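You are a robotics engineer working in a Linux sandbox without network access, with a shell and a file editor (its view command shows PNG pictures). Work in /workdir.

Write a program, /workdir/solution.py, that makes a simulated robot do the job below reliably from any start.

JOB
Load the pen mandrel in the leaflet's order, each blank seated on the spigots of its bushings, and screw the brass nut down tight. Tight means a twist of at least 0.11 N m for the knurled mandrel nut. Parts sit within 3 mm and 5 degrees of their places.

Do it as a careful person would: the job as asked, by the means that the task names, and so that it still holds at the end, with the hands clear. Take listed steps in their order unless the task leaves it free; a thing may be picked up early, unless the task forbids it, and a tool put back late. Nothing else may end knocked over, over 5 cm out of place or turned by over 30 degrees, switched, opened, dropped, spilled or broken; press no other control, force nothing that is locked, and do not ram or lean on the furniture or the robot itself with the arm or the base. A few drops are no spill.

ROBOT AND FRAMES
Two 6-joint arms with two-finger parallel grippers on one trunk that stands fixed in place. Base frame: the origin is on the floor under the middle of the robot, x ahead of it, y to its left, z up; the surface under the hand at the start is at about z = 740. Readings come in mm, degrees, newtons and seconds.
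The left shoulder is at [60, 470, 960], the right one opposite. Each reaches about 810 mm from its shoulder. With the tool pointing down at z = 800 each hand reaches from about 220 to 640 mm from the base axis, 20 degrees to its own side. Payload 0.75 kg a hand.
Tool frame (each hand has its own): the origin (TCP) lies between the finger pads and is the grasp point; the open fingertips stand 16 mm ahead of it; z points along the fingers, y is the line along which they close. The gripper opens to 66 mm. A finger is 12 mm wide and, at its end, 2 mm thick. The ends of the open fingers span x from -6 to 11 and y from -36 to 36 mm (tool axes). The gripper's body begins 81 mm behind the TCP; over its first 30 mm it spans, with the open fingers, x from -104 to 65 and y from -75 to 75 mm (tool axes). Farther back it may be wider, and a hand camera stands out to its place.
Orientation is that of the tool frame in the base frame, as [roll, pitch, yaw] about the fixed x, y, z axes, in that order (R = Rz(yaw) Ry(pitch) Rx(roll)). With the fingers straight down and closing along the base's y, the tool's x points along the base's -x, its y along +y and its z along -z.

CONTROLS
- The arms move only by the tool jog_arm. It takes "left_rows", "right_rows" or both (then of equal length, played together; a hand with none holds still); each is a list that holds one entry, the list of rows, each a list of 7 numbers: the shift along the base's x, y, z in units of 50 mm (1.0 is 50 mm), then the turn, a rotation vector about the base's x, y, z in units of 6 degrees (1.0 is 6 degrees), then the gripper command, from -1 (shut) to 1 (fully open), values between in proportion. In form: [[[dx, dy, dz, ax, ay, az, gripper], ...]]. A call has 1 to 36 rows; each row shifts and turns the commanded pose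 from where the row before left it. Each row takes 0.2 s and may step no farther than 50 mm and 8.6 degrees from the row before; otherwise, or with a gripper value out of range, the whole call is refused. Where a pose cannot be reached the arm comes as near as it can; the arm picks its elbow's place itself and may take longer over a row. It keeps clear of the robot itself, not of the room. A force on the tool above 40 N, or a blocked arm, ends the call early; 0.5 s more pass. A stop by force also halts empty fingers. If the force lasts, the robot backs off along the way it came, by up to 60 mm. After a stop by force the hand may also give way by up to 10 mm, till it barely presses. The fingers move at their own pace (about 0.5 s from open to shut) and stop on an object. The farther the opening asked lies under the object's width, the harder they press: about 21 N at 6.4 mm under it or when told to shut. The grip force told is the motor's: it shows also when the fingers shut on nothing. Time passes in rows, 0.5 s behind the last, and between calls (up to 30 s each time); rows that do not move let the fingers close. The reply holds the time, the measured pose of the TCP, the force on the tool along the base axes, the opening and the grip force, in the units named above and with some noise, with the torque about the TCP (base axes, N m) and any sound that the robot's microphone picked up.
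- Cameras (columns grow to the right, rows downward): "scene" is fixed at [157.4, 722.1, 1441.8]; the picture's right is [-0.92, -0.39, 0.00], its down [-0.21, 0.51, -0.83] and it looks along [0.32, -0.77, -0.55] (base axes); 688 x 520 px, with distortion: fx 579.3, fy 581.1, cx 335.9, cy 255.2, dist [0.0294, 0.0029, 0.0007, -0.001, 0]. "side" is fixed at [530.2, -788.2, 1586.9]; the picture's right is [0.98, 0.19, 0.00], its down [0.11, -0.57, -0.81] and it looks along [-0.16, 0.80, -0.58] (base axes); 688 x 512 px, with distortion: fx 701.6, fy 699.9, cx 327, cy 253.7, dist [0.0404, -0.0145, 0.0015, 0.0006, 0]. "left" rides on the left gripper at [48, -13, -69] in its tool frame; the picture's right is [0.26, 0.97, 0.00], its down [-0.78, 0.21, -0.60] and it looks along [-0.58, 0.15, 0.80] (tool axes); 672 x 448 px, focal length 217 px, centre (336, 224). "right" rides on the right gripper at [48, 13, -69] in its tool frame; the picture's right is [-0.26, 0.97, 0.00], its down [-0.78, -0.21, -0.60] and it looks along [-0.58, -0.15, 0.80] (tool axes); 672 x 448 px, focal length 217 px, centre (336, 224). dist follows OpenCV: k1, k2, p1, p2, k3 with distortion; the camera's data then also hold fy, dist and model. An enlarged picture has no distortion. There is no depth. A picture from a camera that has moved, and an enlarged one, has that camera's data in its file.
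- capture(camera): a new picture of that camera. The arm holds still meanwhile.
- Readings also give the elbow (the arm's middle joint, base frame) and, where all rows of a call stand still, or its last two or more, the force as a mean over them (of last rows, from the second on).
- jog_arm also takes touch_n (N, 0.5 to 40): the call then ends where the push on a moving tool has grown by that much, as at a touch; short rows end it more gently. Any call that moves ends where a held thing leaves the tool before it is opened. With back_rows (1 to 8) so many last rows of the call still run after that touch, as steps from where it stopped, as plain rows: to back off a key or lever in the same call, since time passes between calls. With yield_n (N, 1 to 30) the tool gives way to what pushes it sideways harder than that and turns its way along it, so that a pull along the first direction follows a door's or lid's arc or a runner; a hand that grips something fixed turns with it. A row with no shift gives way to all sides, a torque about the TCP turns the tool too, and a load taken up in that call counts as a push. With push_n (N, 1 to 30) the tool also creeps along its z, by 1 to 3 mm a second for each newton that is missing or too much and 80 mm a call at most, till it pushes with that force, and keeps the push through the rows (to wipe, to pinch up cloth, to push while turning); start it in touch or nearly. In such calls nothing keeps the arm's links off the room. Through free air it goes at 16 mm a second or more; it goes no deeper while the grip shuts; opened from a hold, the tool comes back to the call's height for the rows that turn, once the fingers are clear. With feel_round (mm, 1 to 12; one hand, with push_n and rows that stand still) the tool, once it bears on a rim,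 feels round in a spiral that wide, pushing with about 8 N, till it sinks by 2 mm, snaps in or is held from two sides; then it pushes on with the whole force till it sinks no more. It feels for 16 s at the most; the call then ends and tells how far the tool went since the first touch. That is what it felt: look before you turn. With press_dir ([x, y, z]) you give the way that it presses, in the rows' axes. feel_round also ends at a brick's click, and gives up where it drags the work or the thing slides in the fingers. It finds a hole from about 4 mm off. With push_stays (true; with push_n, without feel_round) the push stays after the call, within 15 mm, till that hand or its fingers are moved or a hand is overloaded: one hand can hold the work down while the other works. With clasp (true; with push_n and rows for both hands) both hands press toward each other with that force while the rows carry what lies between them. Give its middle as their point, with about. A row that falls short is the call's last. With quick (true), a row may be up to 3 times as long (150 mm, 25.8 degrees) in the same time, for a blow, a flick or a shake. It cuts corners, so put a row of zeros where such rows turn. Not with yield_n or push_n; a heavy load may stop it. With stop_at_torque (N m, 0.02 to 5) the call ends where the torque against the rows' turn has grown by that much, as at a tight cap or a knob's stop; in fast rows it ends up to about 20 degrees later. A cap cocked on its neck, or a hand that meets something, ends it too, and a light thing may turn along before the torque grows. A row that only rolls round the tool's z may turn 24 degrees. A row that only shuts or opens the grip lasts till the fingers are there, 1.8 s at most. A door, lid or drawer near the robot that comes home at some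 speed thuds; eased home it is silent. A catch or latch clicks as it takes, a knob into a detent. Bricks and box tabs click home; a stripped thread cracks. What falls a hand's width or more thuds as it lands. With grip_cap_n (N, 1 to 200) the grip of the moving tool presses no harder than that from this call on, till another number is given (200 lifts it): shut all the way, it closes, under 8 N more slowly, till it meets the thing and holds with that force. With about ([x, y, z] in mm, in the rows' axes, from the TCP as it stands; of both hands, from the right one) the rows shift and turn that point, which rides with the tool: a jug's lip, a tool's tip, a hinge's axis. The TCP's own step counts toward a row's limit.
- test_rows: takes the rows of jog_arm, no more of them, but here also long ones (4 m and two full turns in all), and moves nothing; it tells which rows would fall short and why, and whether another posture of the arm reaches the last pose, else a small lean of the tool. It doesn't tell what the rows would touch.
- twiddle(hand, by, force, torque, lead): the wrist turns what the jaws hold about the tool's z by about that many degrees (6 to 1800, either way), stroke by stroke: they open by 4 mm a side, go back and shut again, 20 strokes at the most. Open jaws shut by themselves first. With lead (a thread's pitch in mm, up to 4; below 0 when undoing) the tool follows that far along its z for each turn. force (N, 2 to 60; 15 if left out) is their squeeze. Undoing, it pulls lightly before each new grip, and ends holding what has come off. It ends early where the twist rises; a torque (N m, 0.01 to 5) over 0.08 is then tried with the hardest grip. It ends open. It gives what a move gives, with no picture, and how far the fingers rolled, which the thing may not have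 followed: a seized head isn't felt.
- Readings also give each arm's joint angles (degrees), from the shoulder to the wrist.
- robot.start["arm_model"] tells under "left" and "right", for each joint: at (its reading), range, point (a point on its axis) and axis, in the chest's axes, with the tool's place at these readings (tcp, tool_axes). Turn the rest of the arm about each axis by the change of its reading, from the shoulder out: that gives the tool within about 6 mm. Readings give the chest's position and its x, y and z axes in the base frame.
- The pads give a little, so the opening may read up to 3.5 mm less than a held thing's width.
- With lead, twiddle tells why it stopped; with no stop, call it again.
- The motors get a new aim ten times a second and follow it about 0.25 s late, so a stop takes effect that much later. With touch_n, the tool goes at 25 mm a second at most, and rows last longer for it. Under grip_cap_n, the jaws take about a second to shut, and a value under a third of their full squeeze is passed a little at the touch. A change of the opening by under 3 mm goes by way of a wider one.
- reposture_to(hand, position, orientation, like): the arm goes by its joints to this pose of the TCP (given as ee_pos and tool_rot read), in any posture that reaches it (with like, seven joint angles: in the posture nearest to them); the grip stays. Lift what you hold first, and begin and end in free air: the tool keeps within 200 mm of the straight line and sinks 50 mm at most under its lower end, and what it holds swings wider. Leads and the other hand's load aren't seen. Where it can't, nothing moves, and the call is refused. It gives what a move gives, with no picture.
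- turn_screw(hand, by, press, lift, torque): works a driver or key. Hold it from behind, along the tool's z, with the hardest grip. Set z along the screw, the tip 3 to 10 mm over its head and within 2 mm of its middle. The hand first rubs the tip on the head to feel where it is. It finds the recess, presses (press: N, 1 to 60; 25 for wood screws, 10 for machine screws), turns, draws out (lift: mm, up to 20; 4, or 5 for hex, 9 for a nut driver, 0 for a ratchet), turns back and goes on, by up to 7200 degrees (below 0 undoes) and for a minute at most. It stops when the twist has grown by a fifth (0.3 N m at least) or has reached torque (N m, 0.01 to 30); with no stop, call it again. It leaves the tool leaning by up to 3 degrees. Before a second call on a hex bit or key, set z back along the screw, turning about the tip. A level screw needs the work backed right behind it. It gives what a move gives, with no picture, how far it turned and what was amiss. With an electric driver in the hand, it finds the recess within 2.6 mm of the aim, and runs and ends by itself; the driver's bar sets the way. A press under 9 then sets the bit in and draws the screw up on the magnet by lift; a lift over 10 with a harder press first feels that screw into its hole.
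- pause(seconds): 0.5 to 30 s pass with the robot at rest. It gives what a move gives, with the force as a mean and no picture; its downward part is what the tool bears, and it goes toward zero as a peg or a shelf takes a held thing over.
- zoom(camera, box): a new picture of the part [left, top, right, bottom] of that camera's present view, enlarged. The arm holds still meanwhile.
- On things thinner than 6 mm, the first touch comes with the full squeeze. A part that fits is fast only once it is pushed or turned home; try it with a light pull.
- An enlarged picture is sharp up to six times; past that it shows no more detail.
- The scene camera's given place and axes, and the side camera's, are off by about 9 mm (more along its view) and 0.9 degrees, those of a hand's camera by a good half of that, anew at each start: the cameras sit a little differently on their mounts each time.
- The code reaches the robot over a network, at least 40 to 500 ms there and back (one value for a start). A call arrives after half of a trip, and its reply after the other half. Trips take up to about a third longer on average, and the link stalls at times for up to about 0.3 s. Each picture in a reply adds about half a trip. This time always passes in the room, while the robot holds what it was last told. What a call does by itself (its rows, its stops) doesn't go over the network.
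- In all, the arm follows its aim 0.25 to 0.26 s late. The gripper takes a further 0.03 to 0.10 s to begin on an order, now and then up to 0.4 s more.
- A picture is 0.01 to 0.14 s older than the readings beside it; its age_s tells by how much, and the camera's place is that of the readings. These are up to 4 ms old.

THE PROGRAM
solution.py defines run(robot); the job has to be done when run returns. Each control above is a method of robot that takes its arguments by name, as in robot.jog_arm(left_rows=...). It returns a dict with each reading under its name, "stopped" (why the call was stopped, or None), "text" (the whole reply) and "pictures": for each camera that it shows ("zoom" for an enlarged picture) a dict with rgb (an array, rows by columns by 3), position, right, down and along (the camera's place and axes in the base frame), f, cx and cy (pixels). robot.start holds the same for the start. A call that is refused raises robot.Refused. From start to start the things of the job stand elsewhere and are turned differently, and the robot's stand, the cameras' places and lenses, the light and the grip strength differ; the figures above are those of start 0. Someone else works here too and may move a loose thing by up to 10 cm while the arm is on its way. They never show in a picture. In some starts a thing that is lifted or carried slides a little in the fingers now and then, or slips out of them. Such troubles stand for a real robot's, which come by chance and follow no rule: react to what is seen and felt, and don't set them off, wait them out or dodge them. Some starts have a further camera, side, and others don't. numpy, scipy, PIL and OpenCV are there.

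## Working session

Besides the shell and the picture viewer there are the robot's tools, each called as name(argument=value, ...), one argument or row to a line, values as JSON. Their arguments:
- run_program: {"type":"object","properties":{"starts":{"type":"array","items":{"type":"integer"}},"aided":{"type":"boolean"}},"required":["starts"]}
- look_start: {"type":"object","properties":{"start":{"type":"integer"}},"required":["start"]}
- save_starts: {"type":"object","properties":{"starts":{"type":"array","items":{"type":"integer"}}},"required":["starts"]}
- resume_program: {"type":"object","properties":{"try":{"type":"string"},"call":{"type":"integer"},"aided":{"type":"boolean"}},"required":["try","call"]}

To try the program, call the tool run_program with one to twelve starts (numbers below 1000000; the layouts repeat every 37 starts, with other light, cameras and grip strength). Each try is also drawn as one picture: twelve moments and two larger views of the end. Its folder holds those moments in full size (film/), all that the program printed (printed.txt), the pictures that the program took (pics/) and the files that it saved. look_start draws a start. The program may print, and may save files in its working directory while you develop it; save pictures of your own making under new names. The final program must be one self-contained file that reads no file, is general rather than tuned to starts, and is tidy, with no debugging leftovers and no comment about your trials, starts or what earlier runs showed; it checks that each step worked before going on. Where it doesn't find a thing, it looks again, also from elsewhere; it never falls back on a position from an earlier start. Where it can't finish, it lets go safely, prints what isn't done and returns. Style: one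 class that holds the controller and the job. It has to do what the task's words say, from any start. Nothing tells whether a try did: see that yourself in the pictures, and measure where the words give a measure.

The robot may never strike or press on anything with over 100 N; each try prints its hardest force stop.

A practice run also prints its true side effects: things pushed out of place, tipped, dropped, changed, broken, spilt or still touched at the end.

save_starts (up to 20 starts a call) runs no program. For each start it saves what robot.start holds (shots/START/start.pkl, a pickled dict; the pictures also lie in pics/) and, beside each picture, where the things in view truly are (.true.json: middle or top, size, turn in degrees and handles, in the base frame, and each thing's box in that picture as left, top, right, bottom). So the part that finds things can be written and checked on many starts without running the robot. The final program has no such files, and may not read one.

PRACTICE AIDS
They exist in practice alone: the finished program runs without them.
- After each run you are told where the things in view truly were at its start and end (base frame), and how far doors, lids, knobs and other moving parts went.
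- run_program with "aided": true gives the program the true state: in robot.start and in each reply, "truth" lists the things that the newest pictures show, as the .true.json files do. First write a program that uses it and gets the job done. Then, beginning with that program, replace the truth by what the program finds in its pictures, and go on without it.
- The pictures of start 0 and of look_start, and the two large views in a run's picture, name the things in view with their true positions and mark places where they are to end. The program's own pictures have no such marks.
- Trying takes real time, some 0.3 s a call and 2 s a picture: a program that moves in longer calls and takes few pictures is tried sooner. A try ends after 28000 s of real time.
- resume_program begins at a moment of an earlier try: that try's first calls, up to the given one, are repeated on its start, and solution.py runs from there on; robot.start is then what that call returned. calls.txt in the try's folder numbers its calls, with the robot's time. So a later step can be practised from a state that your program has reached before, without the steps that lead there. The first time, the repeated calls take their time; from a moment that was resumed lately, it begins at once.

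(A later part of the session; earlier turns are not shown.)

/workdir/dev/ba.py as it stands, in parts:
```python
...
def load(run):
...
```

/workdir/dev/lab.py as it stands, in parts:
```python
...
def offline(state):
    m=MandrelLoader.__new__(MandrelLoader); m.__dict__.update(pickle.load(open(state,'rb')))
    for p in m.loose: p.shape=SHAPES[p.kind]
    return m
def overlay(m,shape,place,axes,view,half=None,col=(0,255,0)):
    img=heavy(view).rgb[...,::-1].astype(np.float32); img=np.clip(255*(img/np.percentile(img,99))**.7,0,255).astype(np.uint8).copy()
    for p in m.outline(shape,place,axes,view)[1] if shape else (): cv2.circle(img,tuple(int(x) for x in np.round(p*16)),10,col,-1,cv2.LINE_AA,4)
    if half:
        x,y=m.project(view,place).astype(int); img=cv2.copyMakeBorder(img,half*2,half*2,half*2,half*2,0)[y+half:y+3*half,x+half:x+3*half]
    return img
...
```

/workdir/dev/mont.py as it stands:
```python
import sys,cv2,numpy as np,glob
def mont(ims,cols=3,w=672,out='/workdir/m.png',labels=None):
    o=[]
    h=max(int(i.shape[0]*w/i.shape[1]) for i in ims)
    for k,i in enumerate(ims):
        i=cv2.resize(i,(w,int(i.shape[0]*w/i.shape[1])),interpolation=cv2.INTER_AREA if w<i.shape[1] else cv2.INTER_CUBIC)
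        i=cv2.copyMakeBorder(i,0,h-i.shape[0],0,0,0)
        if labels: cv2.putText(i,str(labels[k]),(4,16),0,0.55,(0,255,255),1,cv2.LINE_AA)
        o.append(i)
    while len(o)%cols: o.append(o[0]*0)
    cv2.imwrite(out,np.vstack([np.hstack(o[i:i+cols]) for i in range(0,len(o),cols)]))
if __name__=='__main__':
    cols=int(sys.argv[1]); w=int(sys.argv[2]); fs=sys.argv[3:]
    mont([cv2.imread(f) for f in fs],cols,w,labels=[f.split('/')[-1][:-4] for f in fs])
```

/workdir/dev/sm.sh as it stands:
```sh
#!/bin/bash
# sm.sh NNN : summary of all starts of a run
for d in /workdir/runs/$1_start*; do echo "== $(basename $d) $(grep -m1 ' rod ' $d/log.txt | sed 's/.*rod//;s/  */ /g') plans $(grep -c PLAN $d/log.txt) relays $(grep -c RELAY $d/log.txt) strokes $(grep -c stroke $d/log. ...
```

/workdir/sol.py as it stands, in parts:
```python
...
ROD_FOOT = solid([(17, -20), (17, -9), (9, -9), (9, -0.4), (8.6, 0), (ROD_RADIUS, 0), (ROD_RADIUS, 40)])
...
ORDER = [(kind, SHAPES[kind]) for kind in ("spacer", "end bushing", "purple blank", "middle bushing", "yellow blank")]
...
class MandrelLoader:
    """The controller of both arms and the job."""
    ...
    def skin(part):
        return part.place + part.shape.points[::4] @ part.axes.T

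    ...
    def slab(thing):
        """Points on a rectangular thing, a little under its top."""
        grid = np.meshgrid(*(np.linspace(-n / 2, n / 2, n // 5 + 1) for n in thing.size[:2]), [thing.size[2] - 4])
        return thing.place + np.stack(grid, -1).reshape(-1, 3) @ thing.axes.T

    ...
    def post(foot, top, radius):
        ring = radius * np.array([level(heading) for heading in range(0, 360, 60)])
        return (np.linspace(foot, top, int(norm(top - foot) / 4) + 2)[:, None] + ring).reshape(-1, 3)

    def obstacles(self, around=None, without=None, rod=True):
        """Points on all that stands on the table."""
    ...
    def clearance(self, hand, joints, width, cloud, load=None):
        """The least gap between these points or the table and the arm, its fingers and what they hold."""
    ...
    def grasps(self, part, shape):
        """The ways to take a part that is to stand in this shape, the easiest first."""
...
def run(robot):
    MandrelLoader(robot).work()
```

run_program(
  starts=[37,39,41,42,46,56],
)

```text
start 37: the program ran to its end; ended at 1237 s after 853 calls; force stops 0; side effects: none; picture: runs/036_start37/film.png
truly, at the start (base frame, mm): black spacer middle [330.0, 218.0, 747.0], turned -20.0 degrees; end bushing middle [579.0, 299.0, 749.0], turned 101.0 degrees; purple pen blank middle [326.0, 130.0, 766.0], turned 82.0 degrees; middle bushing middle [421.0, 184.0, 747.0], turned 139.0 degrees; yellow pen blank middle [490.0, 199.0, 762.0], turned 35.0 degrees; end bushing middle [488.0, -27.0, 767.0], turned -63.0 degrees; black spacer middle [301.0, 75.0, 747.0], turned 88.0 degrees; nylon washer middle [403.0, -71.0, 768.0], turned -63.0 degrees; knurled mandrel nut middle [266.0, -114.0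, 748.0], turned -91.0 degrees; maple peg middle [323.0, -203.0, 784.0], turned -90.0 degrees; maple peg middle [378.0, -203.0, 784.0], turned -90.0 degrees; left peg board middle [433.0, 270.0, 760.0], turned -90.0 degrees; maple peg middle [323.0, -257.0, 784.0], turned -90.0 degrees; maple peg middle [433.0, -203.0, 784.0], turned -90.0 degrees; maple peg middle [378.0, -257.0, 784.0], turned -90.0 degrees; maple peg middle [433.0, -257.0, 784.0], turned -90.0 degrees
truly, at the end (base frame, mm): black spacer middle [448.0, 120.0, 920.0], turned -115.0 degrees; end bushing middle [448.0, 120.0, 793.0], turned 68.0 degrees; purple pen blank middle [449.0, 120.0, 821.0], turned 87.0 degrees; middle bushing middle [448.0, 120.0, 852.0], turned 39.0 degrees; yellow pen blank middle [449.0, 120.0, 880.0], turned 89.0 degrees; end bushing middle [449.0, 120.0, 904.0], turned -91.0 degrees; black spacer middle [448.0, 120.0, 777.0], turned -1.0 degrees; nylon washer middle [448.0, 120.0, 929.0], turned -43.0 degrees; knurled mandrel nut middle [448.0, 120.0, 940.0], turned -81.0 degrees; mug tree post middle [413.0, -580.0, 862.0], turned -90.0 degrees; maple peg middle [323.0, -257.0, 784.0], turned -90.0 degrees; amber pressure plate middle [313.0, 540.0, 745.0], turned -90.0 degrees; mug tree foot middle [398.0, -400.0, 751.0], turned -90.0 degrees; maple peg middle [378.0, -257.0, 784.0], turned -90.0 degrees; post board middle [378.0, -580.0, 749.0], turned -90.0 degrees; star knob middle [433.0, 485.0, 753.0], turned -90.0 degrees

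start 39: the program ran to its end; ended at 1906 s after 1156 calls; force stops 0; side effects: none; picture: runs/036_start39/film.png
truly, at the start (base frame, mm): black spacer middle [420.0, 258.0, 747.0], turned -86.0 degrees; end bushing middle [465.0, 121.0, 749.0], turned 81.0 degrees; purple pen blank middle [360.0, 71.0, 766.0], turned 139.0 degrees; middle bushing middle [355.0, -24.0, 752.0], turned 144.0 degrees; yellow pen blank middle [351.0, -234.0, 750.0], turned -12.0 degrees; end bushing middle [375.0, -144.0, 767.0], turned -77.0 degrees; black spacer middle [534.0, -36.0, 747.0], turned -39.0 degrees; nylon washer middle [281.0, -166.0, 768.0], turned -77.0 degrees; knurled mandrel nut middle [518.0, -53.0, 748.0], turned -68.0 degrees; right peg board middle [352.0, -149.0, 760.0], turned -77.0 degrees; maple peg middle [323.0, -303.0, 784.0], turned -90.0 degrees; maple peg middle [378.0, -303.0, 784.0], turned -90.0 degrees; left peg board middle [457.0, 192.0, 760.0], turned -101.0 degrees; maple peg middle [433.0, -303.0, 784.0], turned -90.0 degrees; maple peg middle [323.0, -357.0, 784.0], turned -90.0 degrees; maple peg middle [378.0, -357.0, 784.0], turned -90.0 degrees
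truly, at the end (base frame, mm): black spacer middle [448.0, 20.0, 777.0], turned -4.0 degrees; end bushing middle [448.0, 20.0, 793.0], turned 121.0 degrees; purple pen blank middle [449.0, 20.0, 821.0], turned 179.0 degrees; middle bushing middle [448.0, 20.0, 852.0], turned 116.0 degrees; yellow pen blank middle [448.0, 20.0, 880.0], turned -94.0 degrees; end bushing middle [448.0, 20.0, 904.0], turned -129.0 degrees; black spacer middle [448.0, 20.0, 920.0], turned -49.0 degrees; nylon washer middle [449.0, 20.0, 929.0], turned -143.0 degrees; knurled mandrel nut middle [448.0, 20.0, 940.0], turned -106.0 degrees; maple peg middle [323.0, -357.0, 784.0], turned -90.0 degrees; maple peg middle [378.0, -357.0, 784.0], turned -90.0 degrees; maple peg middle [323.0, -303.0, 784.0], turned -90.0 degrees; mug tree post middle [413.0, -680.0, 862.0], turned -90.0 degrees; maple peg middle [378.0, -303.0, 784.0], turned -90.0 degrees; maple peg middle [433.0, -357.0, 784.0], turned -90.0 degrees; amber pressure plate middle [313.0, 440.0, 745.0], turned -90.0 degrees

start 41: the program ran to its end; ended at 1591 s after 1111 calls; force stops 0; side effects: none; picture: runs/036_start41/film.png
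truly, at the start (base frame, mm): black spacer middle [286.0, -42.0, 747.0], turned 164.0 degrees; end bushing middle [496.0, -82.0, 747.0], turned 86.0 degrees; purple pen blank middle [575.0, -154.0, 766.0], turned 73.0 degrees; middle bushing middle [408.0, -77.0, 753.0], turned -99.0 degrees; yellow pen blank middle [386.0, -233.0, 762.0], turned 65.0 degrees; end bushing middle [458.0, -156.0, 767.0], turned -85.0 degrees; black spacer middle [344.0, -273.0, 763.0], turned -175.0 degrees; nylon washer middle [363.0, -165.0, 768.0], turned -85.0 degrees; knurled mandrel nut middle [341.0, -265.0, 748.0], turned 80.0 degrees; maple peg middle [323.0, -353.0, 784.0], turned -90.0 degrees; maple peg middle [378.0, -353.0, 784.0], turned -90.0 degrees; maple peg middle [323.0, -407.0, 784.0], turned -90.0 degrees; maple peg middle [378.0, -407.0, 784.0], turned -90.0 degrees; maple peg middle [433.0, -353.0, 784.0], turned -90.0 degrees; maple peg middle [433.0, -407.0, 784.0], turned -90.0 degrees; dowel board middle [378.0, -380.0, 749.0], turned -90.0 degrees
truly, at the end (base frame, mm): black spacer middle [448.0, -30.0, 777.0], turned 139.0 degrees; end bushing middle [496.0, -82.0, 747.0], turned 86.0 degrees; purple pen blank middle [449.0, -30.0, 821.0], turned 94.0 degrees; middle bushing middle [448.0, -30.0, 852.0], turned -104.0 degrees; yellow pen blank middle [449.0, -30.0, 880.0], turned -178.0 degrees; end bushing middle [448.0, -30.0, 793.0], turned -176.0 degrees; black spacer middle [344.0, -273.0, 763.0], turned -175.0 degrees; nylon washer middle [362.0, -165.0, 768.0], turned -85.0 degrees; knurled mandrel nut middle [341.0, -265.0, 748.0], turned 80.0 degrees; maple peg middle [323.0, -407.0, 784.0], turned -90.0 degrees; maple peg middle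 [323.0, -353.0, 784.0], turned -90.0 degrees; maple peg middle [378.0, -407.0, 784.0], turned -90.0 degrees; maple peg middle [378.0, -353.0, 784.0], turned -90.0 degrees; maple peg middle [433.0, -407.0, 784.0], turned -90.0 degrees; amber pressure plate middle [313.0, 390.0, 745.0], turned -90.0 degrees; maple peg middle [433.0, -353.0, 784.0], turned -90.0 degrees

start 42: the program ran to its end; ended at 913 s after 502 calls; force stops 0; side effects: none; picture: runs/036_start42/film.png
truly, at the start (base frame, mm): black spacer middle [474.0, 286.0, 747.0], turned -145.0 degrees; end bushing middle [365.0, 273.0, 749.0], turned 31.0 degrees; purple pen blank middle [477.0, 56.0, 750.0], turned -14.0 degrees; middle bushing middle [313.0, 85.0, 752.0], turned -136.0 degrees; yellow pen blank middle [416.0, -29.0, 762.0], turned -125.0 degrees; end bushing middle [460.0, -128.0, 767.0], turned -100.0 degrees; black spacer middle [374.0, 10.0, 747.0], turned -129.0 degrees; nylon washer middle [365.0, -112.0, 768.0], turned -100.0 degrees; knurled mandrel nut middle [454.0, 23.0, 748.0], turned -163.0 degrees; maple peg middle [273.0, -253.0, 784.0], turned -90.0 degrees; maple peg middle [328.0, -253.0, 784.0], turned -90.0 degrees; maple peg middle [383.0, -253.0, 784.0], turned -90.0 degrees; right peg board middle [436.0, -124.0, 760.0], turned -100.0 degrees; maple peg middle [273.0, -307.0, 784.0], turned -90.0 degrees; maple peg middle [328.0, -307.0, 784.0], turned -90.0 degrees; left peg board middle [383.0, 220.0, 760.0], turned -90.0 degrees
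truly, at the end (base frame, mm): black spacer middle [398.0, 70.0, 777.0], turned -178.0 degrees; end bushing middle [398.0, 70.0, 793.0], turned 41.0 degrees; purple pen blank middle [477.0, 56.0, 750.0], turned -14.0 degrees; middle bushing middle [313.0, 85.0, 752.0], turned -136.0 degrees; yellow pen blank middle [416.0, -29.0, 762.0], turned -125.0 degrees; end bushing middle [460.0, -128.0, 767.0], turned -100.0 degrees; black spacer middle [374.0, 10.0, 747.0], turned -129.0 degrees; nylon washer middle [365.0, -112.0, 768.0], turned -100.0 degrees; knurled mandrel nut middle [454.0, 23.0, 748.0], turned -163.0 degrees; mug tree post middle [363.0, -630.0, 862.0], turned -90.0 degrees; maple peg middle [273.0, -307.0, 784.0], turned -90.0 degrees; maple peg middle [328.0, -307.0, 784.0], turned -90.0 degrees; amber pressure plate middle [263.0, 490.0, 745.0], turned -90.0 degrees; mug tree foot middle [348.0, -450.0, 751.0], turned -90.0 degrees; maple peg middle [383.0, -307.0, 784.0], turned -90.0 degrees; star knob middle [383.0, 435.0, 753.0], turned -90.0 degrees

start 46: the program ran to its end; ended at 2079 s after 1256 calls; force stops 0; side effects: none; picture: runs/036_start46/film.png
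truly, at the start (base frame, mm): black spacer middle [514.0, -9.0, 747.0], turned -117.0 degrees; end bushing middle [347.0, 124.0, 749.0], turned -147.0 degrees; purple pen blank middle [444.0, 128.0, 766.0], turned 111.0 degrees; middle bushing middle [242.0, 161.0, 752.0], turned -97.0 degrees; yellow pen blank middle [304.0, 23.0, 778.0], turned -105.0 degrees; end bushing middle [375.0, -74.0, 767.0], turned -74.0 degrees; black spacer middle [305.0, 142.0, 747.0], turned 57.0 degrees; nylon washer middle [282.0, -101.0, 768.0], turned -74.0 degrees; knurled mandrel nut middle [306.0, 29.0, 748.0], turned 133.0 degrees; left peg board middle [383.0, 220.0, 760.0], turned -90.0 degrees; right peg board middle [352.0, -81.0, 760.0], turned -74.0 degrees; maple peg middle [273.0, -253.0, 784.0], turned -90.0 degrees; maple peg middle [328.0, -253.0, 784.0], turned -90.0 degrees; maple peg middle [383.0, -253.0, 784.0], turned -90.0 degrees; star knob middle [383.0, 435.0, 753.0], turned -90.0 degrees; maple peg middle [273.0, -307.0, 784.0], turned -90.0 degrees
truly, at the end (base frame, mm): black spacer middle [398.0, 70.0, 920.0], turned -129.0 degrees; end bushing middle [398.0, 70.0, 793.0], turned -156.0 degrees; purple pen blank middle [397.0, 70.0, 821.0], turned 178.0 degrees; middle bushing middle [398.0, 70.0, 852.0], turned -48.0 degrees; yellow pen blank middle [397.0, 70.0, 880.0], turned -93.0 degrees; end bushing middle [398.0, 70.0, 904.0], turned -70.0 degrees; black spacer middle [398.0, 70.0, 777.0], turned -36.0 degrees; nylon washer middle [397.0, 70.0, 929.0], turned -158.0 degrees; knurled mandrel nut middle [398.0, 70.0, 940.0], turned 105.0 degrees; mug tree post middle [363.0, -630.0, 862.0], turned -90.0 degrees; maple peg middle [273.0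, -307.0, 784.0], turned -90.0 degrees; maple peg middle [328.0, -307.0, 784.0], turned -90.0 degrees; mug tree foot middle [348.0, -450.0, 751.0], turned -90.0 degrees; maple peg middle [383.0, -307.0, 784.0], turned -90.0 degrees; maple peg middle [273.0, -253.0, 784.0], turned -90.0 degrees; amber pressure plate middle [263.0, 490.0, 745.0], turned -90.0 degrees

start 56: the program ran to its end; ended at 1250 s after 742 calls; force stops 0; side effects: none; picture: runs/036_start56/film.png
truly, at the start (base frame, mm): black spacer middle [339.0, 139.0, 747.0], turned 136.0 degrees; end bushing middle [561.0, 282.0, 749.0], turned -13.0 degrees; purple pen blank middle [420.0, 140.0, 766.0], turned 99.0 degrees; middle bushing middle [479.0, 152.0, 747.0], turned -74.0 degrees; yellow pen blank middle [507.0, -263.0, 762.0], turned 14.0 degrees; end bushing middle [402.0, -42.0, 767.0], turned -82.0 degrees; black spacer middle [424.0, -82.0, 747.0], turned -133.0 degrees; nylon washer middle [307.0, -56.0, 768.0], turned -82.0 degrees; knurled mandrel nut middle [531.0, -85.0, 748.0], turned -87.0 degrees; maple peg middle [358.0, -267.0, 784.0], turned -90.0 degrees; right peg board middle [378.0, -45.0, 760.0], turned -82.0 degrees; maple peg middle [413.0, -266.0, 784.0], turned -90.0 degrees; maple peg middle [358.0, -321.0, 784.0], turned -90.0 degrees; maple peg middle [468.0, -266.0, 784.0], turned -90.0 degrees; maple peg middle [413.0, -320.0, 784.0], turned -90.0 degrees; dowel board middle [413.0, -293.0, 749.0], turned -90.0 degrees
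truly, at the end (base frame, mm): black spacer middle [498.0, 70.0, 777.0], turned 99.0 degrees; end bushing middle [498.0, 70.0, 793.0], turned 71.0 degrees; purple pen blank middle [499.0, 70.0, 821.0], turned 88.0 degrees; middle bushing middle [498.0, 70.0, 852.0], turned 171.0 degrees; yellow pen blank middle [148.0, 127.0, 56.0], turned -11.0 degrees; end bushing middle [402.0, -42.0, 767.0], turned -82.0 degrees; black spacer middle [424.0, -82.0, 747.0], turned -133.0 degrees; nylon washer middle [307.0, -56.0, 768.0], turned -82.0 degrees; knurled mandrel nut middle [531.0, -85.0, 748.0], turned -87.0 degrees; maple peg middle [358.0, -321.0, 784.0], turned -90.0 degrees; mug tree post middle [463.0, -630.0, 862.0], turned -90.0 degrees; maple peg middle [413.0, -320.0, 784.0], turned -90.0 degrees; amber pressure plate middle [363.0, 490.0, 745.0], turned -90.0 degrees; maple peg middle [358.0, -267.0, 784.0], turned -90.0 degrees; maple peg middle [413.0, -266.0, 784.0], turned -90.0 degrees; maple peg middle [468.0, -320.0, 784.0], turned -90.0 degrees
```

```bash
cd /workdir; dev/sm.sh 036
```

```text
== 036_start37  [442.3 121.4 938.9] 517.38 plans 9 relays 0 strokes 12  left 0.00  [853 1237] cpu 86.00
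[350 486] TROUBLE in advance Runtime the middle bushing is not seen on the rod
[372 517] RECOVERED 4
[853 1237] PRINT The mandrel is loaded and the nut is tight.
== 036_start39  [439.9 22.9 938.4] 586.68 plans 10 relays 0 strokes 23  left 24.00  [1156 1905] cpu 149.19
[535 740] TROUBLE in choose Runtime the spacer lies where neither hand can take it
[635 958] RECOVERED 6
[684 1037] TROUBLE in advance Runtime the rod's tip cannot be made out
[778 1238] RECOVERED 6
[1156 1905] PRINT The mandrel is loaded and the nut is tight.
== 036_start41  [445. -32.2 942.2] 583.00 plans 6 relays 1 strokes 0  [1111 1590] cpu 224.85
[786 893] TROUBLE in choose Runtime the end bushing lies where neither hand can take it
[894 1120] RECOVERED 5
[894 1120] TROUBLE in choose Runtime the end bushing lies where neither hand can take it
[999 1346] RECOVERED 5
[999 1346] TROUBLE in choose Runtime the end bushing lies where neither hand can take it
[1105 1570] RECOVERED 5
[1105 1570] TROUBLE in choose Runtime the end bushing lies where neither hand can take it
[1111 1590] PRINT Not in place: end bushing, spacer, washer, nut.
== 036_start42  [399. 69.5 942.3] 524.70 plans 2 relays 0 strokes 0  [502 913] cpu 124.43
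[207 322] TROUBLE in choose Runtime the purple blank lies where neither hand can take it
[303 503] RECOVERED 2
[303 503] TROUBLE in choose Runtime the purple blank lies where neither hand can take it
[401 699] RECOVERED 2
[401 699] TROUBLE in choose Runtime the purple blank lies where neither hand can take it
[496 890] RECOVERED 2
[496 890] TROUBLE in choose Runtime the purple blank lies where neither hand can take it
[502 913] PRINT Not in place: purple blank, middle bushing, yellow blank, end bushing, spacer, washer, nut.
== 036_start46  [396.8 69.9 943.6] 522.99 plans 12 relays 2 strokes 16  left 0.00  left 0.00  [1256 2079] cpu 169.75
[834 1231] SAYS jog_arm ['heard: thud']
[838 1243] TROUBLE in advance Runtime the nut is not seen on the rod
[895 1376] RECOVERED 8
[1256 2079] PRINT The mandrel is loaded and the nut is tight.
== 036_start56  [499.7 68.1 944.5] 595.70 plans 6 relays 1 strokes 0  [742 1250] cpu 145.33
[402 546] SAYS jog_arm ['heard: thud']
[406 561] TROUBLE in advance Runtime the yellow blank is no longer where it was seen
[517 780] RECOVERED 4
[517 780] TROUBLE in advance Runtime the yellow blank is nowhere to be seen
[627 1008] RECOVERED 4
[627 1008] TROUBLE in advance Runtime the yellow blank is nowhere to be seen
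[736 1228] RECOVERED 4
[736 1228] TROUBLE in advance Runtime the yellow blank is nowhere to be seen
[742 1250] PRINT Not in place: yellow blank, end bushing, spacer, washer, nut.
```

```bash
cd /workdir; sed -e 's/  */ /g' runs/036_start56/log.txt | sed -n '/PLAN yellow/,/TROUBLE/p' | cut -c1-150 | head -30; grep -m1 STOCK runs/036_start56/log.txt | cut -c1-250; grep -n -E "^(39[0-9]|40[0-9])\b" runs/036_start56/calls.txt | cut -c1-120 | head -20
```

```text
[349 482] PLAN yellow blank right 0 -15 4.84 RELAY up1.0
[352 494] fit#29 refit 1 sc 0.85 sz0.1 d [-0.3 0.9 0.7] tilt0.2 tool [-12.8 2.2 73.9]
[361 503] glide 9 err [-0.6 -1. -0.9] tilt0.5
[362 503] fit#30 refit 2 sc 0.81 sz-0.3 d [-0. 0.3 0.9] tilt0.2 tool [-6. 1.2 37.1]
[372 513] glide 10 err [-0.1 -0.1 0.4] tilt0.2
[380 521] glide 7 err [ 1.1 -0.4 -1. ] tilt0.5
[391 535] glide 9 err [ 0.8 -2.3 -1.2] tilt1.9
[401 545] glide 10 err [ 0.6 1.3 10. ] tilt0.3
[402 546] SAYS jog_arm ['heard: thud']
[403 548] checkpoint p4
[403 548] PLAN yellow blank left 270 35 0.06 up1.0
[406 561] fit#31 refit 1 sc 0.09 sz-0.3 d [ 7.3 -10.1 2.6] tilt2.3 tool [28.9 7.2 64.9]
[406 561] TROUBLE in advance Runtime the yellow blank is no longer where it was seen
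[76 162] STOCK sp[342 138 750] nu[533 -87 749] ye[ 509 -265  761] pu[423 139 767] mi[482 150 749] en[566 280 747] wa[310 -56 770] sp[426 -82 749] en[404 -43 768]
390:390 534.3 s jog_arm
391:391 535.3 s jog_arm
392:392 536.3 s jog_arm
393:393 537.2 s jog_arm
394:394 538.2 s jog_arm
395:395 539.2 s jog_arm
396:396 540.2 s jog_arm
397:397 541.2 s jog_arm
398:398 542.1 s jog_arm
399:399 543.1 s jog_arm
400:400 544.0 s jog_arm
401:401 545.0 s jog_arm
402:402 546.1 s jog_arm
403:403 547.6 s jog_arm
404:404 554.5 s jog_arm
405:405 560.9 s jog_arm
406:406 561.1 s zoom
407:407 562.5 s jog_arm
408:408 563.5 s jog_arm
409:409 564.6 s jog_arm
```

View /workdir/runs/036_start56/film.png

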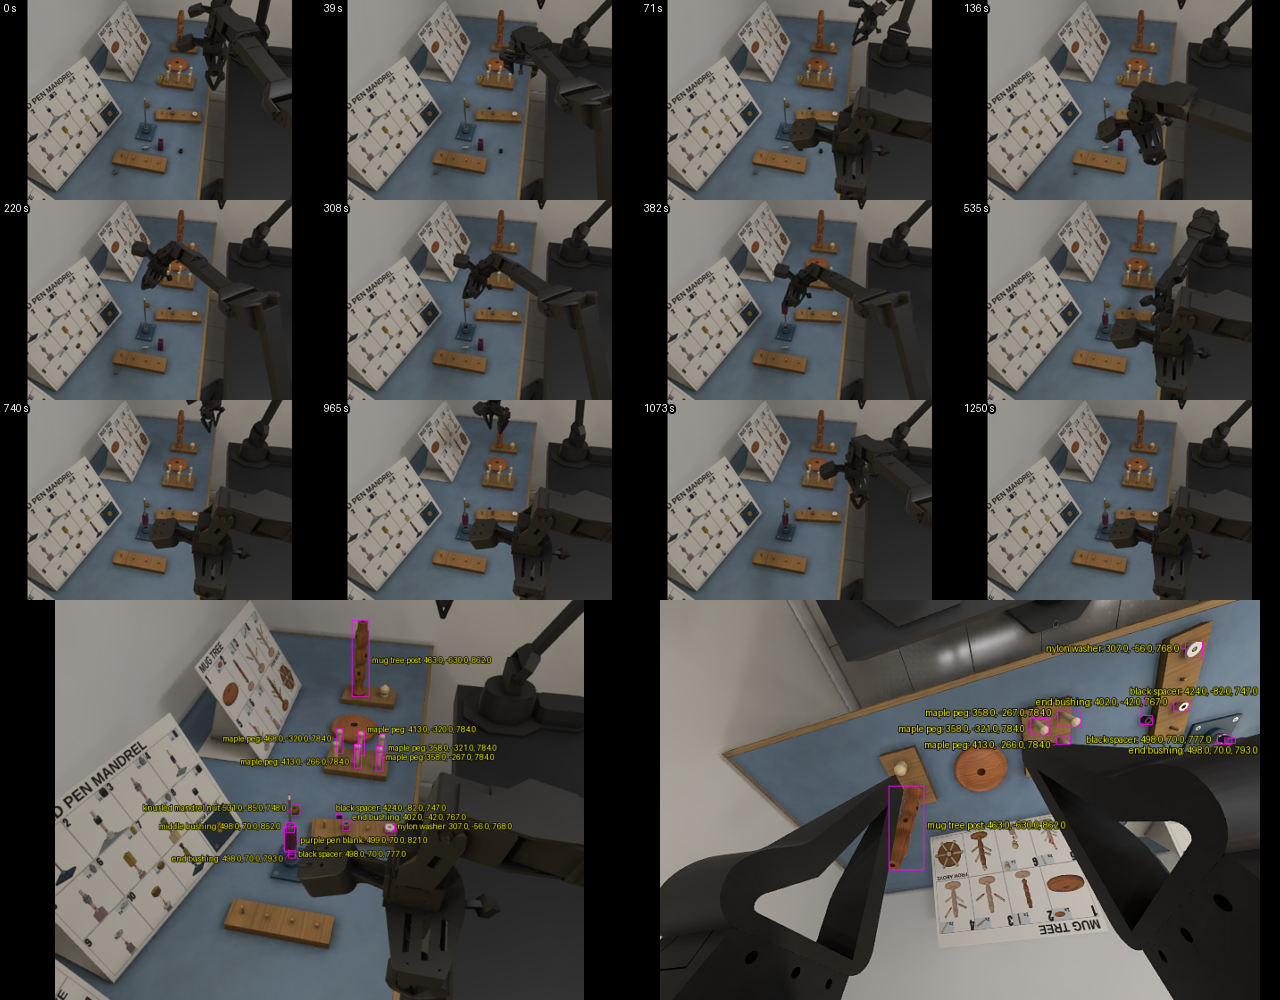

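```bash
cd /workdir/dev; ls *.py | tr '\n' ' '; cat > why.py <<'E'
from lab import *
def why(m,part,shape):
    cloud=m.obstacles(without=part); rows=[]
    for o in m.grasps(part,shape):
        w=2*o.held.shape.radius+16
        g=[m.clearance(o.hand,j,w,cloud) for j in o.path]
        # which cloud
        parts={'clut':m.clutter,'rod':m.post(m.mandrel.collar,m.mandrel.tip,3),'plate':np.vstack([m.slab(m.mandrel),m.mandrel.collar+ROD_FOOT.points]),**{p.kind[:3]+str(i):m.skin(p) for i,p in enumerate(m.loose+m.loaded) if p is not part},**{'b%d'%i:m.slab(b) for i,b in enumerate(m.boards)}}
        worst=sorted((min(m.clearance(o.hand,j,w,c) for j in o.path),k) for k,c in parts.items())[:2]
        rows.append((min(g),o.hand,o.heading,o.lean,o.cost,worst))
    rows.sort(key=lambda r:-r[0]); print(part.kind,part.place,part.axes[:,2]*10,len(rows))
    for r in rows[:7]: print('  gap %.1f %s h%d l%d c%.1f'%r[:5],' '.join('%s %.1f'%(k,g) for g,k in r[5]))
if __name__=='__main__':
    m=offline('/workdir/runs/'+sys.argv[1]); kind,shape=ORDER[len(m.loaded)]
    for p in m.loose:
        if p.kind==kind: why(m,p,shape)
E
python3 why.py 036_start42/state_t207.pkl; python3 why.py 036_start41/state_t786.pkl;  python3 why.py 036_start39/state_t535.pkl; python3 -c "
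from lab import *
m=offline('/workdir/runs/036_start56/state_p4.pkl'); print(m.loose[-1].place)"
```

```text
ba.py ba2.py base.py eng.py fitkin.py fric.py fric2.py lab.py mont.py plot.py sc.py t1.py t10.py t11.py t12.py t13.py t14.py t15.py t16.py t17.py t18.py t19.py t2.py t20.py t21.py t3.py t4.py t5.py t6.py t7.py t8.py t9.py t_cal.py tr.py vf.py purple blank [478.9  54.2 748.5] [-9.7  2.4  0. ] 8
  gap -12.4 left h0 l50 c0.4 rod -12.4 end8 -3.0
  gap -15.4 left h180 l-50 c1.1 rod -15.4 end8 -3.0
  gap -20.6 left h180 l-80 c0.7 rod -20.6 nut6 0.9
  gap -24.5 left h0 l80 c0.3 rod -24.5 nut6 0.9
  gap -34.1 left h0 l60 c0.1 rod -34.1 plate -3.0
  gap -37.4 left h180 l-60 c0.8 rod -37.4 end8 -3.0
  gap -46.1 left h180 l-70 c0.7 rod -46.1 plate -3.0
end bushing [493.8 -83.8 746.2] [10.  -0.8 -0. ] 8
  gap -3.6 right h180 l-50 c0.8 pur6 -3.6 yel8 -3.5
  gap -3.6 right h0 l50 c0.1 pur6 -3.6 yel8 -3.5
  gap -6.1 right h0 l60 c0.0 yel8 -6.1 pur6 -3.6
  gap -8.0 right h180 l-60 c0.7 yel8 -8.0 pur6 -3.5
  gap -9.6 right h180 l-80 c0.7 yel8 -9.6 mid7 -3.0
  gap -10.7 right h0 l80 c0.1 yel8 -10.7 mid7 -3.0
  gap -13.1 right h180 l-70 c0.7 yel8 -13.1 rod -3.7
spacer [524.5 -33.5 747.7] [-7.6  6.5  0. ] 3
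  gap -40.5 left h180 l-60 c2.1 end8 -40.5 yel7 -40.3
  gap -45.0 left h0 l50 c1.7 yel7 -45.0 end8 -42.8
  gap -47.6 left h180 l-50 c1.5 yel7 -47.6 end8 -43.7
[240.  45. 762.]
```

```bash
cd /workdir; L(){ sed -e 's/  */ /g' -e 's/\[ /[/g' runs/$1/log.txt | awk -v a=$2 -v b=$3 '{n=substr($1,2)+0; if(n>=a&&n<=b) print}' | grep -v -E "blob|checkpoint|PRINT" | cut -c1-140; }; declare -f L > dev/L.sh; L 036_start37 325 372; echo; L 036_start39 635 684; echo; L 036_start46 765 840
```

```text
[329 466] glide 9 err [-0.2 0.1 -0.7] tilt0.5
[330 466] fit#25 see_tip 2 sc 0.58 sz-0.1 d [0.1 0.3 0.1] tilt0.0 tool [21.4 -0.9 12.8]
[331 466] fit#26 look_in_hand 1 sc 0.65 sz0.0 d [-0. 0.1 -0.2] tilt0.5 tool [3.2 -1.1 9.5]
[332 468] glide 1 err [0.8 -0.3 0.4] tilt0.7
[337 473] glide 5 err [-0. 0.8 1.8] tilt1.4
[337 473] feel True 6 err [-0. 0.8 -6.2] stall 0 F [4.6, -1.6, -0.5] rimz 937.86
[347 482] glide 10 err [-0.3 -0.1 0.7] tilt1.3
[349 484] fit#27 seen_on_rod 1 sc 0.33 sz-0.3 d [-0.2 -0.6 -0.7] tilt1.5 tool [14.1 -0.1 12.4]
[350 486] TROUBLE in advance Runtime the middle bushing is not seen on the rod
[356 500] fit#28 seen_on_rod 1 sc 0.15 sz1.0 d [-2.1 -0. 8.5] tilt2.2 tool [28.5 0.1 46.8]
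[370 514] glide 14 err [-0.4 0.2 2.4] tilt1.2
[371 514] fit#29 seen_on_rod 1 sc 0.53 sz0.2 d [-0.6 0.7 -1.6] tilt0.1 tool [18.9 0.1 29.4]
[372 517] RECOVERED 4
[372 517] PLAN yellow blank left 270 15 0.03 up1.0

[635 958] STOCK wa[272 -165 769] nu[509 -51 746] sp[525 -34 744]
[635 958] rod [439.4 22.2 936.8] 586.92
[635 958] RECOVERED 6
[635 958] PLAN spacer right 180 -70 3.18 up-0.0
[638 983] fit#44 refit 1 sc 0.63 sz-0.2 d [0.9 0.9 -1.3] tilt89.1 tool [19.7 0.6 64.6]
[646 992] glide 8 err [-0.8 0.5 0.3] tilt1.1
[647 992] fit#45 refit 2 sc 0.57 sz-0.3 d [0. -0. 0.3] tilt89.0 tool [9.1 -1.1 28.7]
[662 1009] glide 15 err [0.5 1.1 2.5] tilt0.7
[672 1020] glide 9 err [-0.7 1. -0.9] tilt1.7
[675 1028] fit#46 look_in_hand 1 sc 0.91 sz0.3 d [1.7 -3.4 0.6] tilt2.0 tool [3.9 0.4 10.1]
[676 1028] fit#47 see_tip 1 sc 0.00 sz0.0 d [0. -0. 0.] tilt0.0 tool [-47.3 -1.2 33. ]
[683 1037] glide 7 err [-0.7 -0.6 0.2] tilt2.1
[684 1037] fit#48 see_tip 2 sc 0.00 sz0.0 d [0. -0. 0.] tilt0.0 tool [-22.1 1.5 19.6]
[684 1037] TROUBLE in advance Runtime the rod's tip cannot be made out

[766 1149] glide 7 err [1. 0.4 -0.3] tilt0.7
[769 1155] fit#58 look_in_hand 1 sc 0.70 sz-0.1 d [1.4 -0.6 0.1] tilt0.6 tool [1.2 1. 12.4]
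[770 1155] fit#59 see_tip 1 sc 0.64 sz0.1 d [-1.8 -0.6 0.5] tilt0.0 tool [12.2 -1.8 65.7]
[778 1166] glide 8 err [-0.9 -0.3 -2.3] tilt1.5
[779 1166] fit#60 see_tip 2 sc 0.64 sz0.1 d [-0.1 -0.2 -0.2] tilt0.0 tool [6.2 1.6 48. ]
[780 1166] fit#61 look_in_hand 1 sc 0.70 sz0.0 d [0.1 -0.1 0.4] tilt1.5 tool [1. 0.9 12. ]
[799 1188] glide 19 err [-0.3 -0.1 0.3] tilt1.3
[807 1197] glide 8 err [0.8 -0.8 4.9] tilt1.1
[809 1199] glide 2 err [-0.9 1.1 0.7] tilt1.1
[815 1206] glide 6 err [1.5 0.7 2.8] tilt0.4
[824 1215] glide 9 err [-0.2 0.3 2.3] tilt0.5
[826 1217] glide 2 err [0.4 -0.2 0.2] tilt0.6
[828 1219] glide 2 err [-0.2 -0.2 1.9] tilt0.6
[828 1219] feel True 19 err [-0.7 0.3 -1.9] stall 11 -0.18 F [5.3, -6.0, 1.7] rimz 939.47
[832 1224] glide 4 err [0.5 -0.3 5. ] tilt0.8
[834 1231] SAYS jog_arm ['heard: thud']
[835 1232] SWEEP left 0.00
[838 1243] fit#62 seen_on_rod 1 sc 0.24 sz0.0 d [1.4 -2.2 -22.3] tilt9.7 tool [4.2 -1.5 57.7]
[838 1243] TROUBLE in advance Runtime the nut is not seen on the rod
```

```bash
cd /workdir/dev; python3 - <<'E'
from lab import *
from mont import mont
m=MandrelLoader.__new__(MandrelLoader); ims=[];lab=[]
for run,sel in(('036_start37',(25,27,29)),('036_start39',(46,48)),('036_start46',(62,))):
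    F=pickle.load(open('/workdir/runs/%s/fits.pkl'%run,'rb'))
    for i in sel:
        r,views=F[i][:2]; v=views[-1]; ims.append(overlay(m,r.shape,r.place,r.axes,v)); lab.append('%s %d %.2f'%(run[-2:],i,r.score))
mont(ims,3,448,labels=lab)
V,T,_=pickle.load(open('/workdir/runs/036_start46/views.pkl','rb'))
for t in T:
    if 826<=t['n']<=837: a,q,p,F,M,w=t['left']; print(t['n'],q,p,F,M,w)
E
```

```text
826 [-49.5  27.6  69.9  -1.4  73.3  10.1] [394.9  71.3 952. ] [-2.0, 2.9, -4.0] [0.01, -0.04, 0.0] 22.4
827 [-49.5  27.6  70.6  -1.4  72.5  10.1] [395.   71.4 948.3] [4.8, -7.4, 1.1] [0.08, 0.04, 0.01] 22.4
828 [-49.4  27.5  71.   -1.6  72.2  10.3] [394.3  71.3 947.5] [5.3, -6.0, 1.7] [0.08, 0.04, 0.01] 22.4
829 [-49.5  27.1  71.6  -1.5  71.4  10.3] [394.5  71.2 947.5] [5.2, -6.7, 5.0] [0.13, 0.12, 0.1] 22.4
830 [-49.4  27.1  71.7  -1.6  71.2  10.5] [394.7  71.2 947.5] [3.5, -5.2, 6.0] [0.15, 0.12, 0.07] 22.4
831 [-49.4  27.   71.8  -1.6  71.1  10.6] [394.7  71.2 947.5] [5.4, -5.2, 6.3] [0.16, 0.09, 0.09] 22.4
832 [-49.4  26.9  72.   -1.5  70.9  10.6] [394.7  71.2 947.5] [4.8, -4.6, 6.8] [0.23, 0.14, 0.1] 22.4
833 [-46.6  40.8  47.3  -7.7  97.5 131.8] [399.7  73.  951.5] [-9.7, 10.5, -3.4] [-0.09, -0.03, 0.12] 22.4
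834 [-46.6  41.   46.9  -7.7  97.9 131.8] [399.8  73.  951.7] [-5.1, 6.9, -1.7] [-0.01, -0.02, 0.04] 39.5
835 [-46.6  40.9  43.2  -7.6 101.5 131.9] [398.8  74.1 971.2] [-8.9, 10.6, -3.6] [-0.08, -0.07, -0.04] 39.5
836 [ -49.3   35.4   51.9   -0.3   93.1 -134.2] [398.3  72.4 974.9] [-2.2, 1.5, -2.1] [0.04, 0.12, -0.09] 43.4
837 [ -49.3   35.4   51.9   -0.2   93.  -134.4] [398.7  72.1 975.1] [0.5, 0.4, -1.4] [0.04, 0.05, -0.05] 43.4
```

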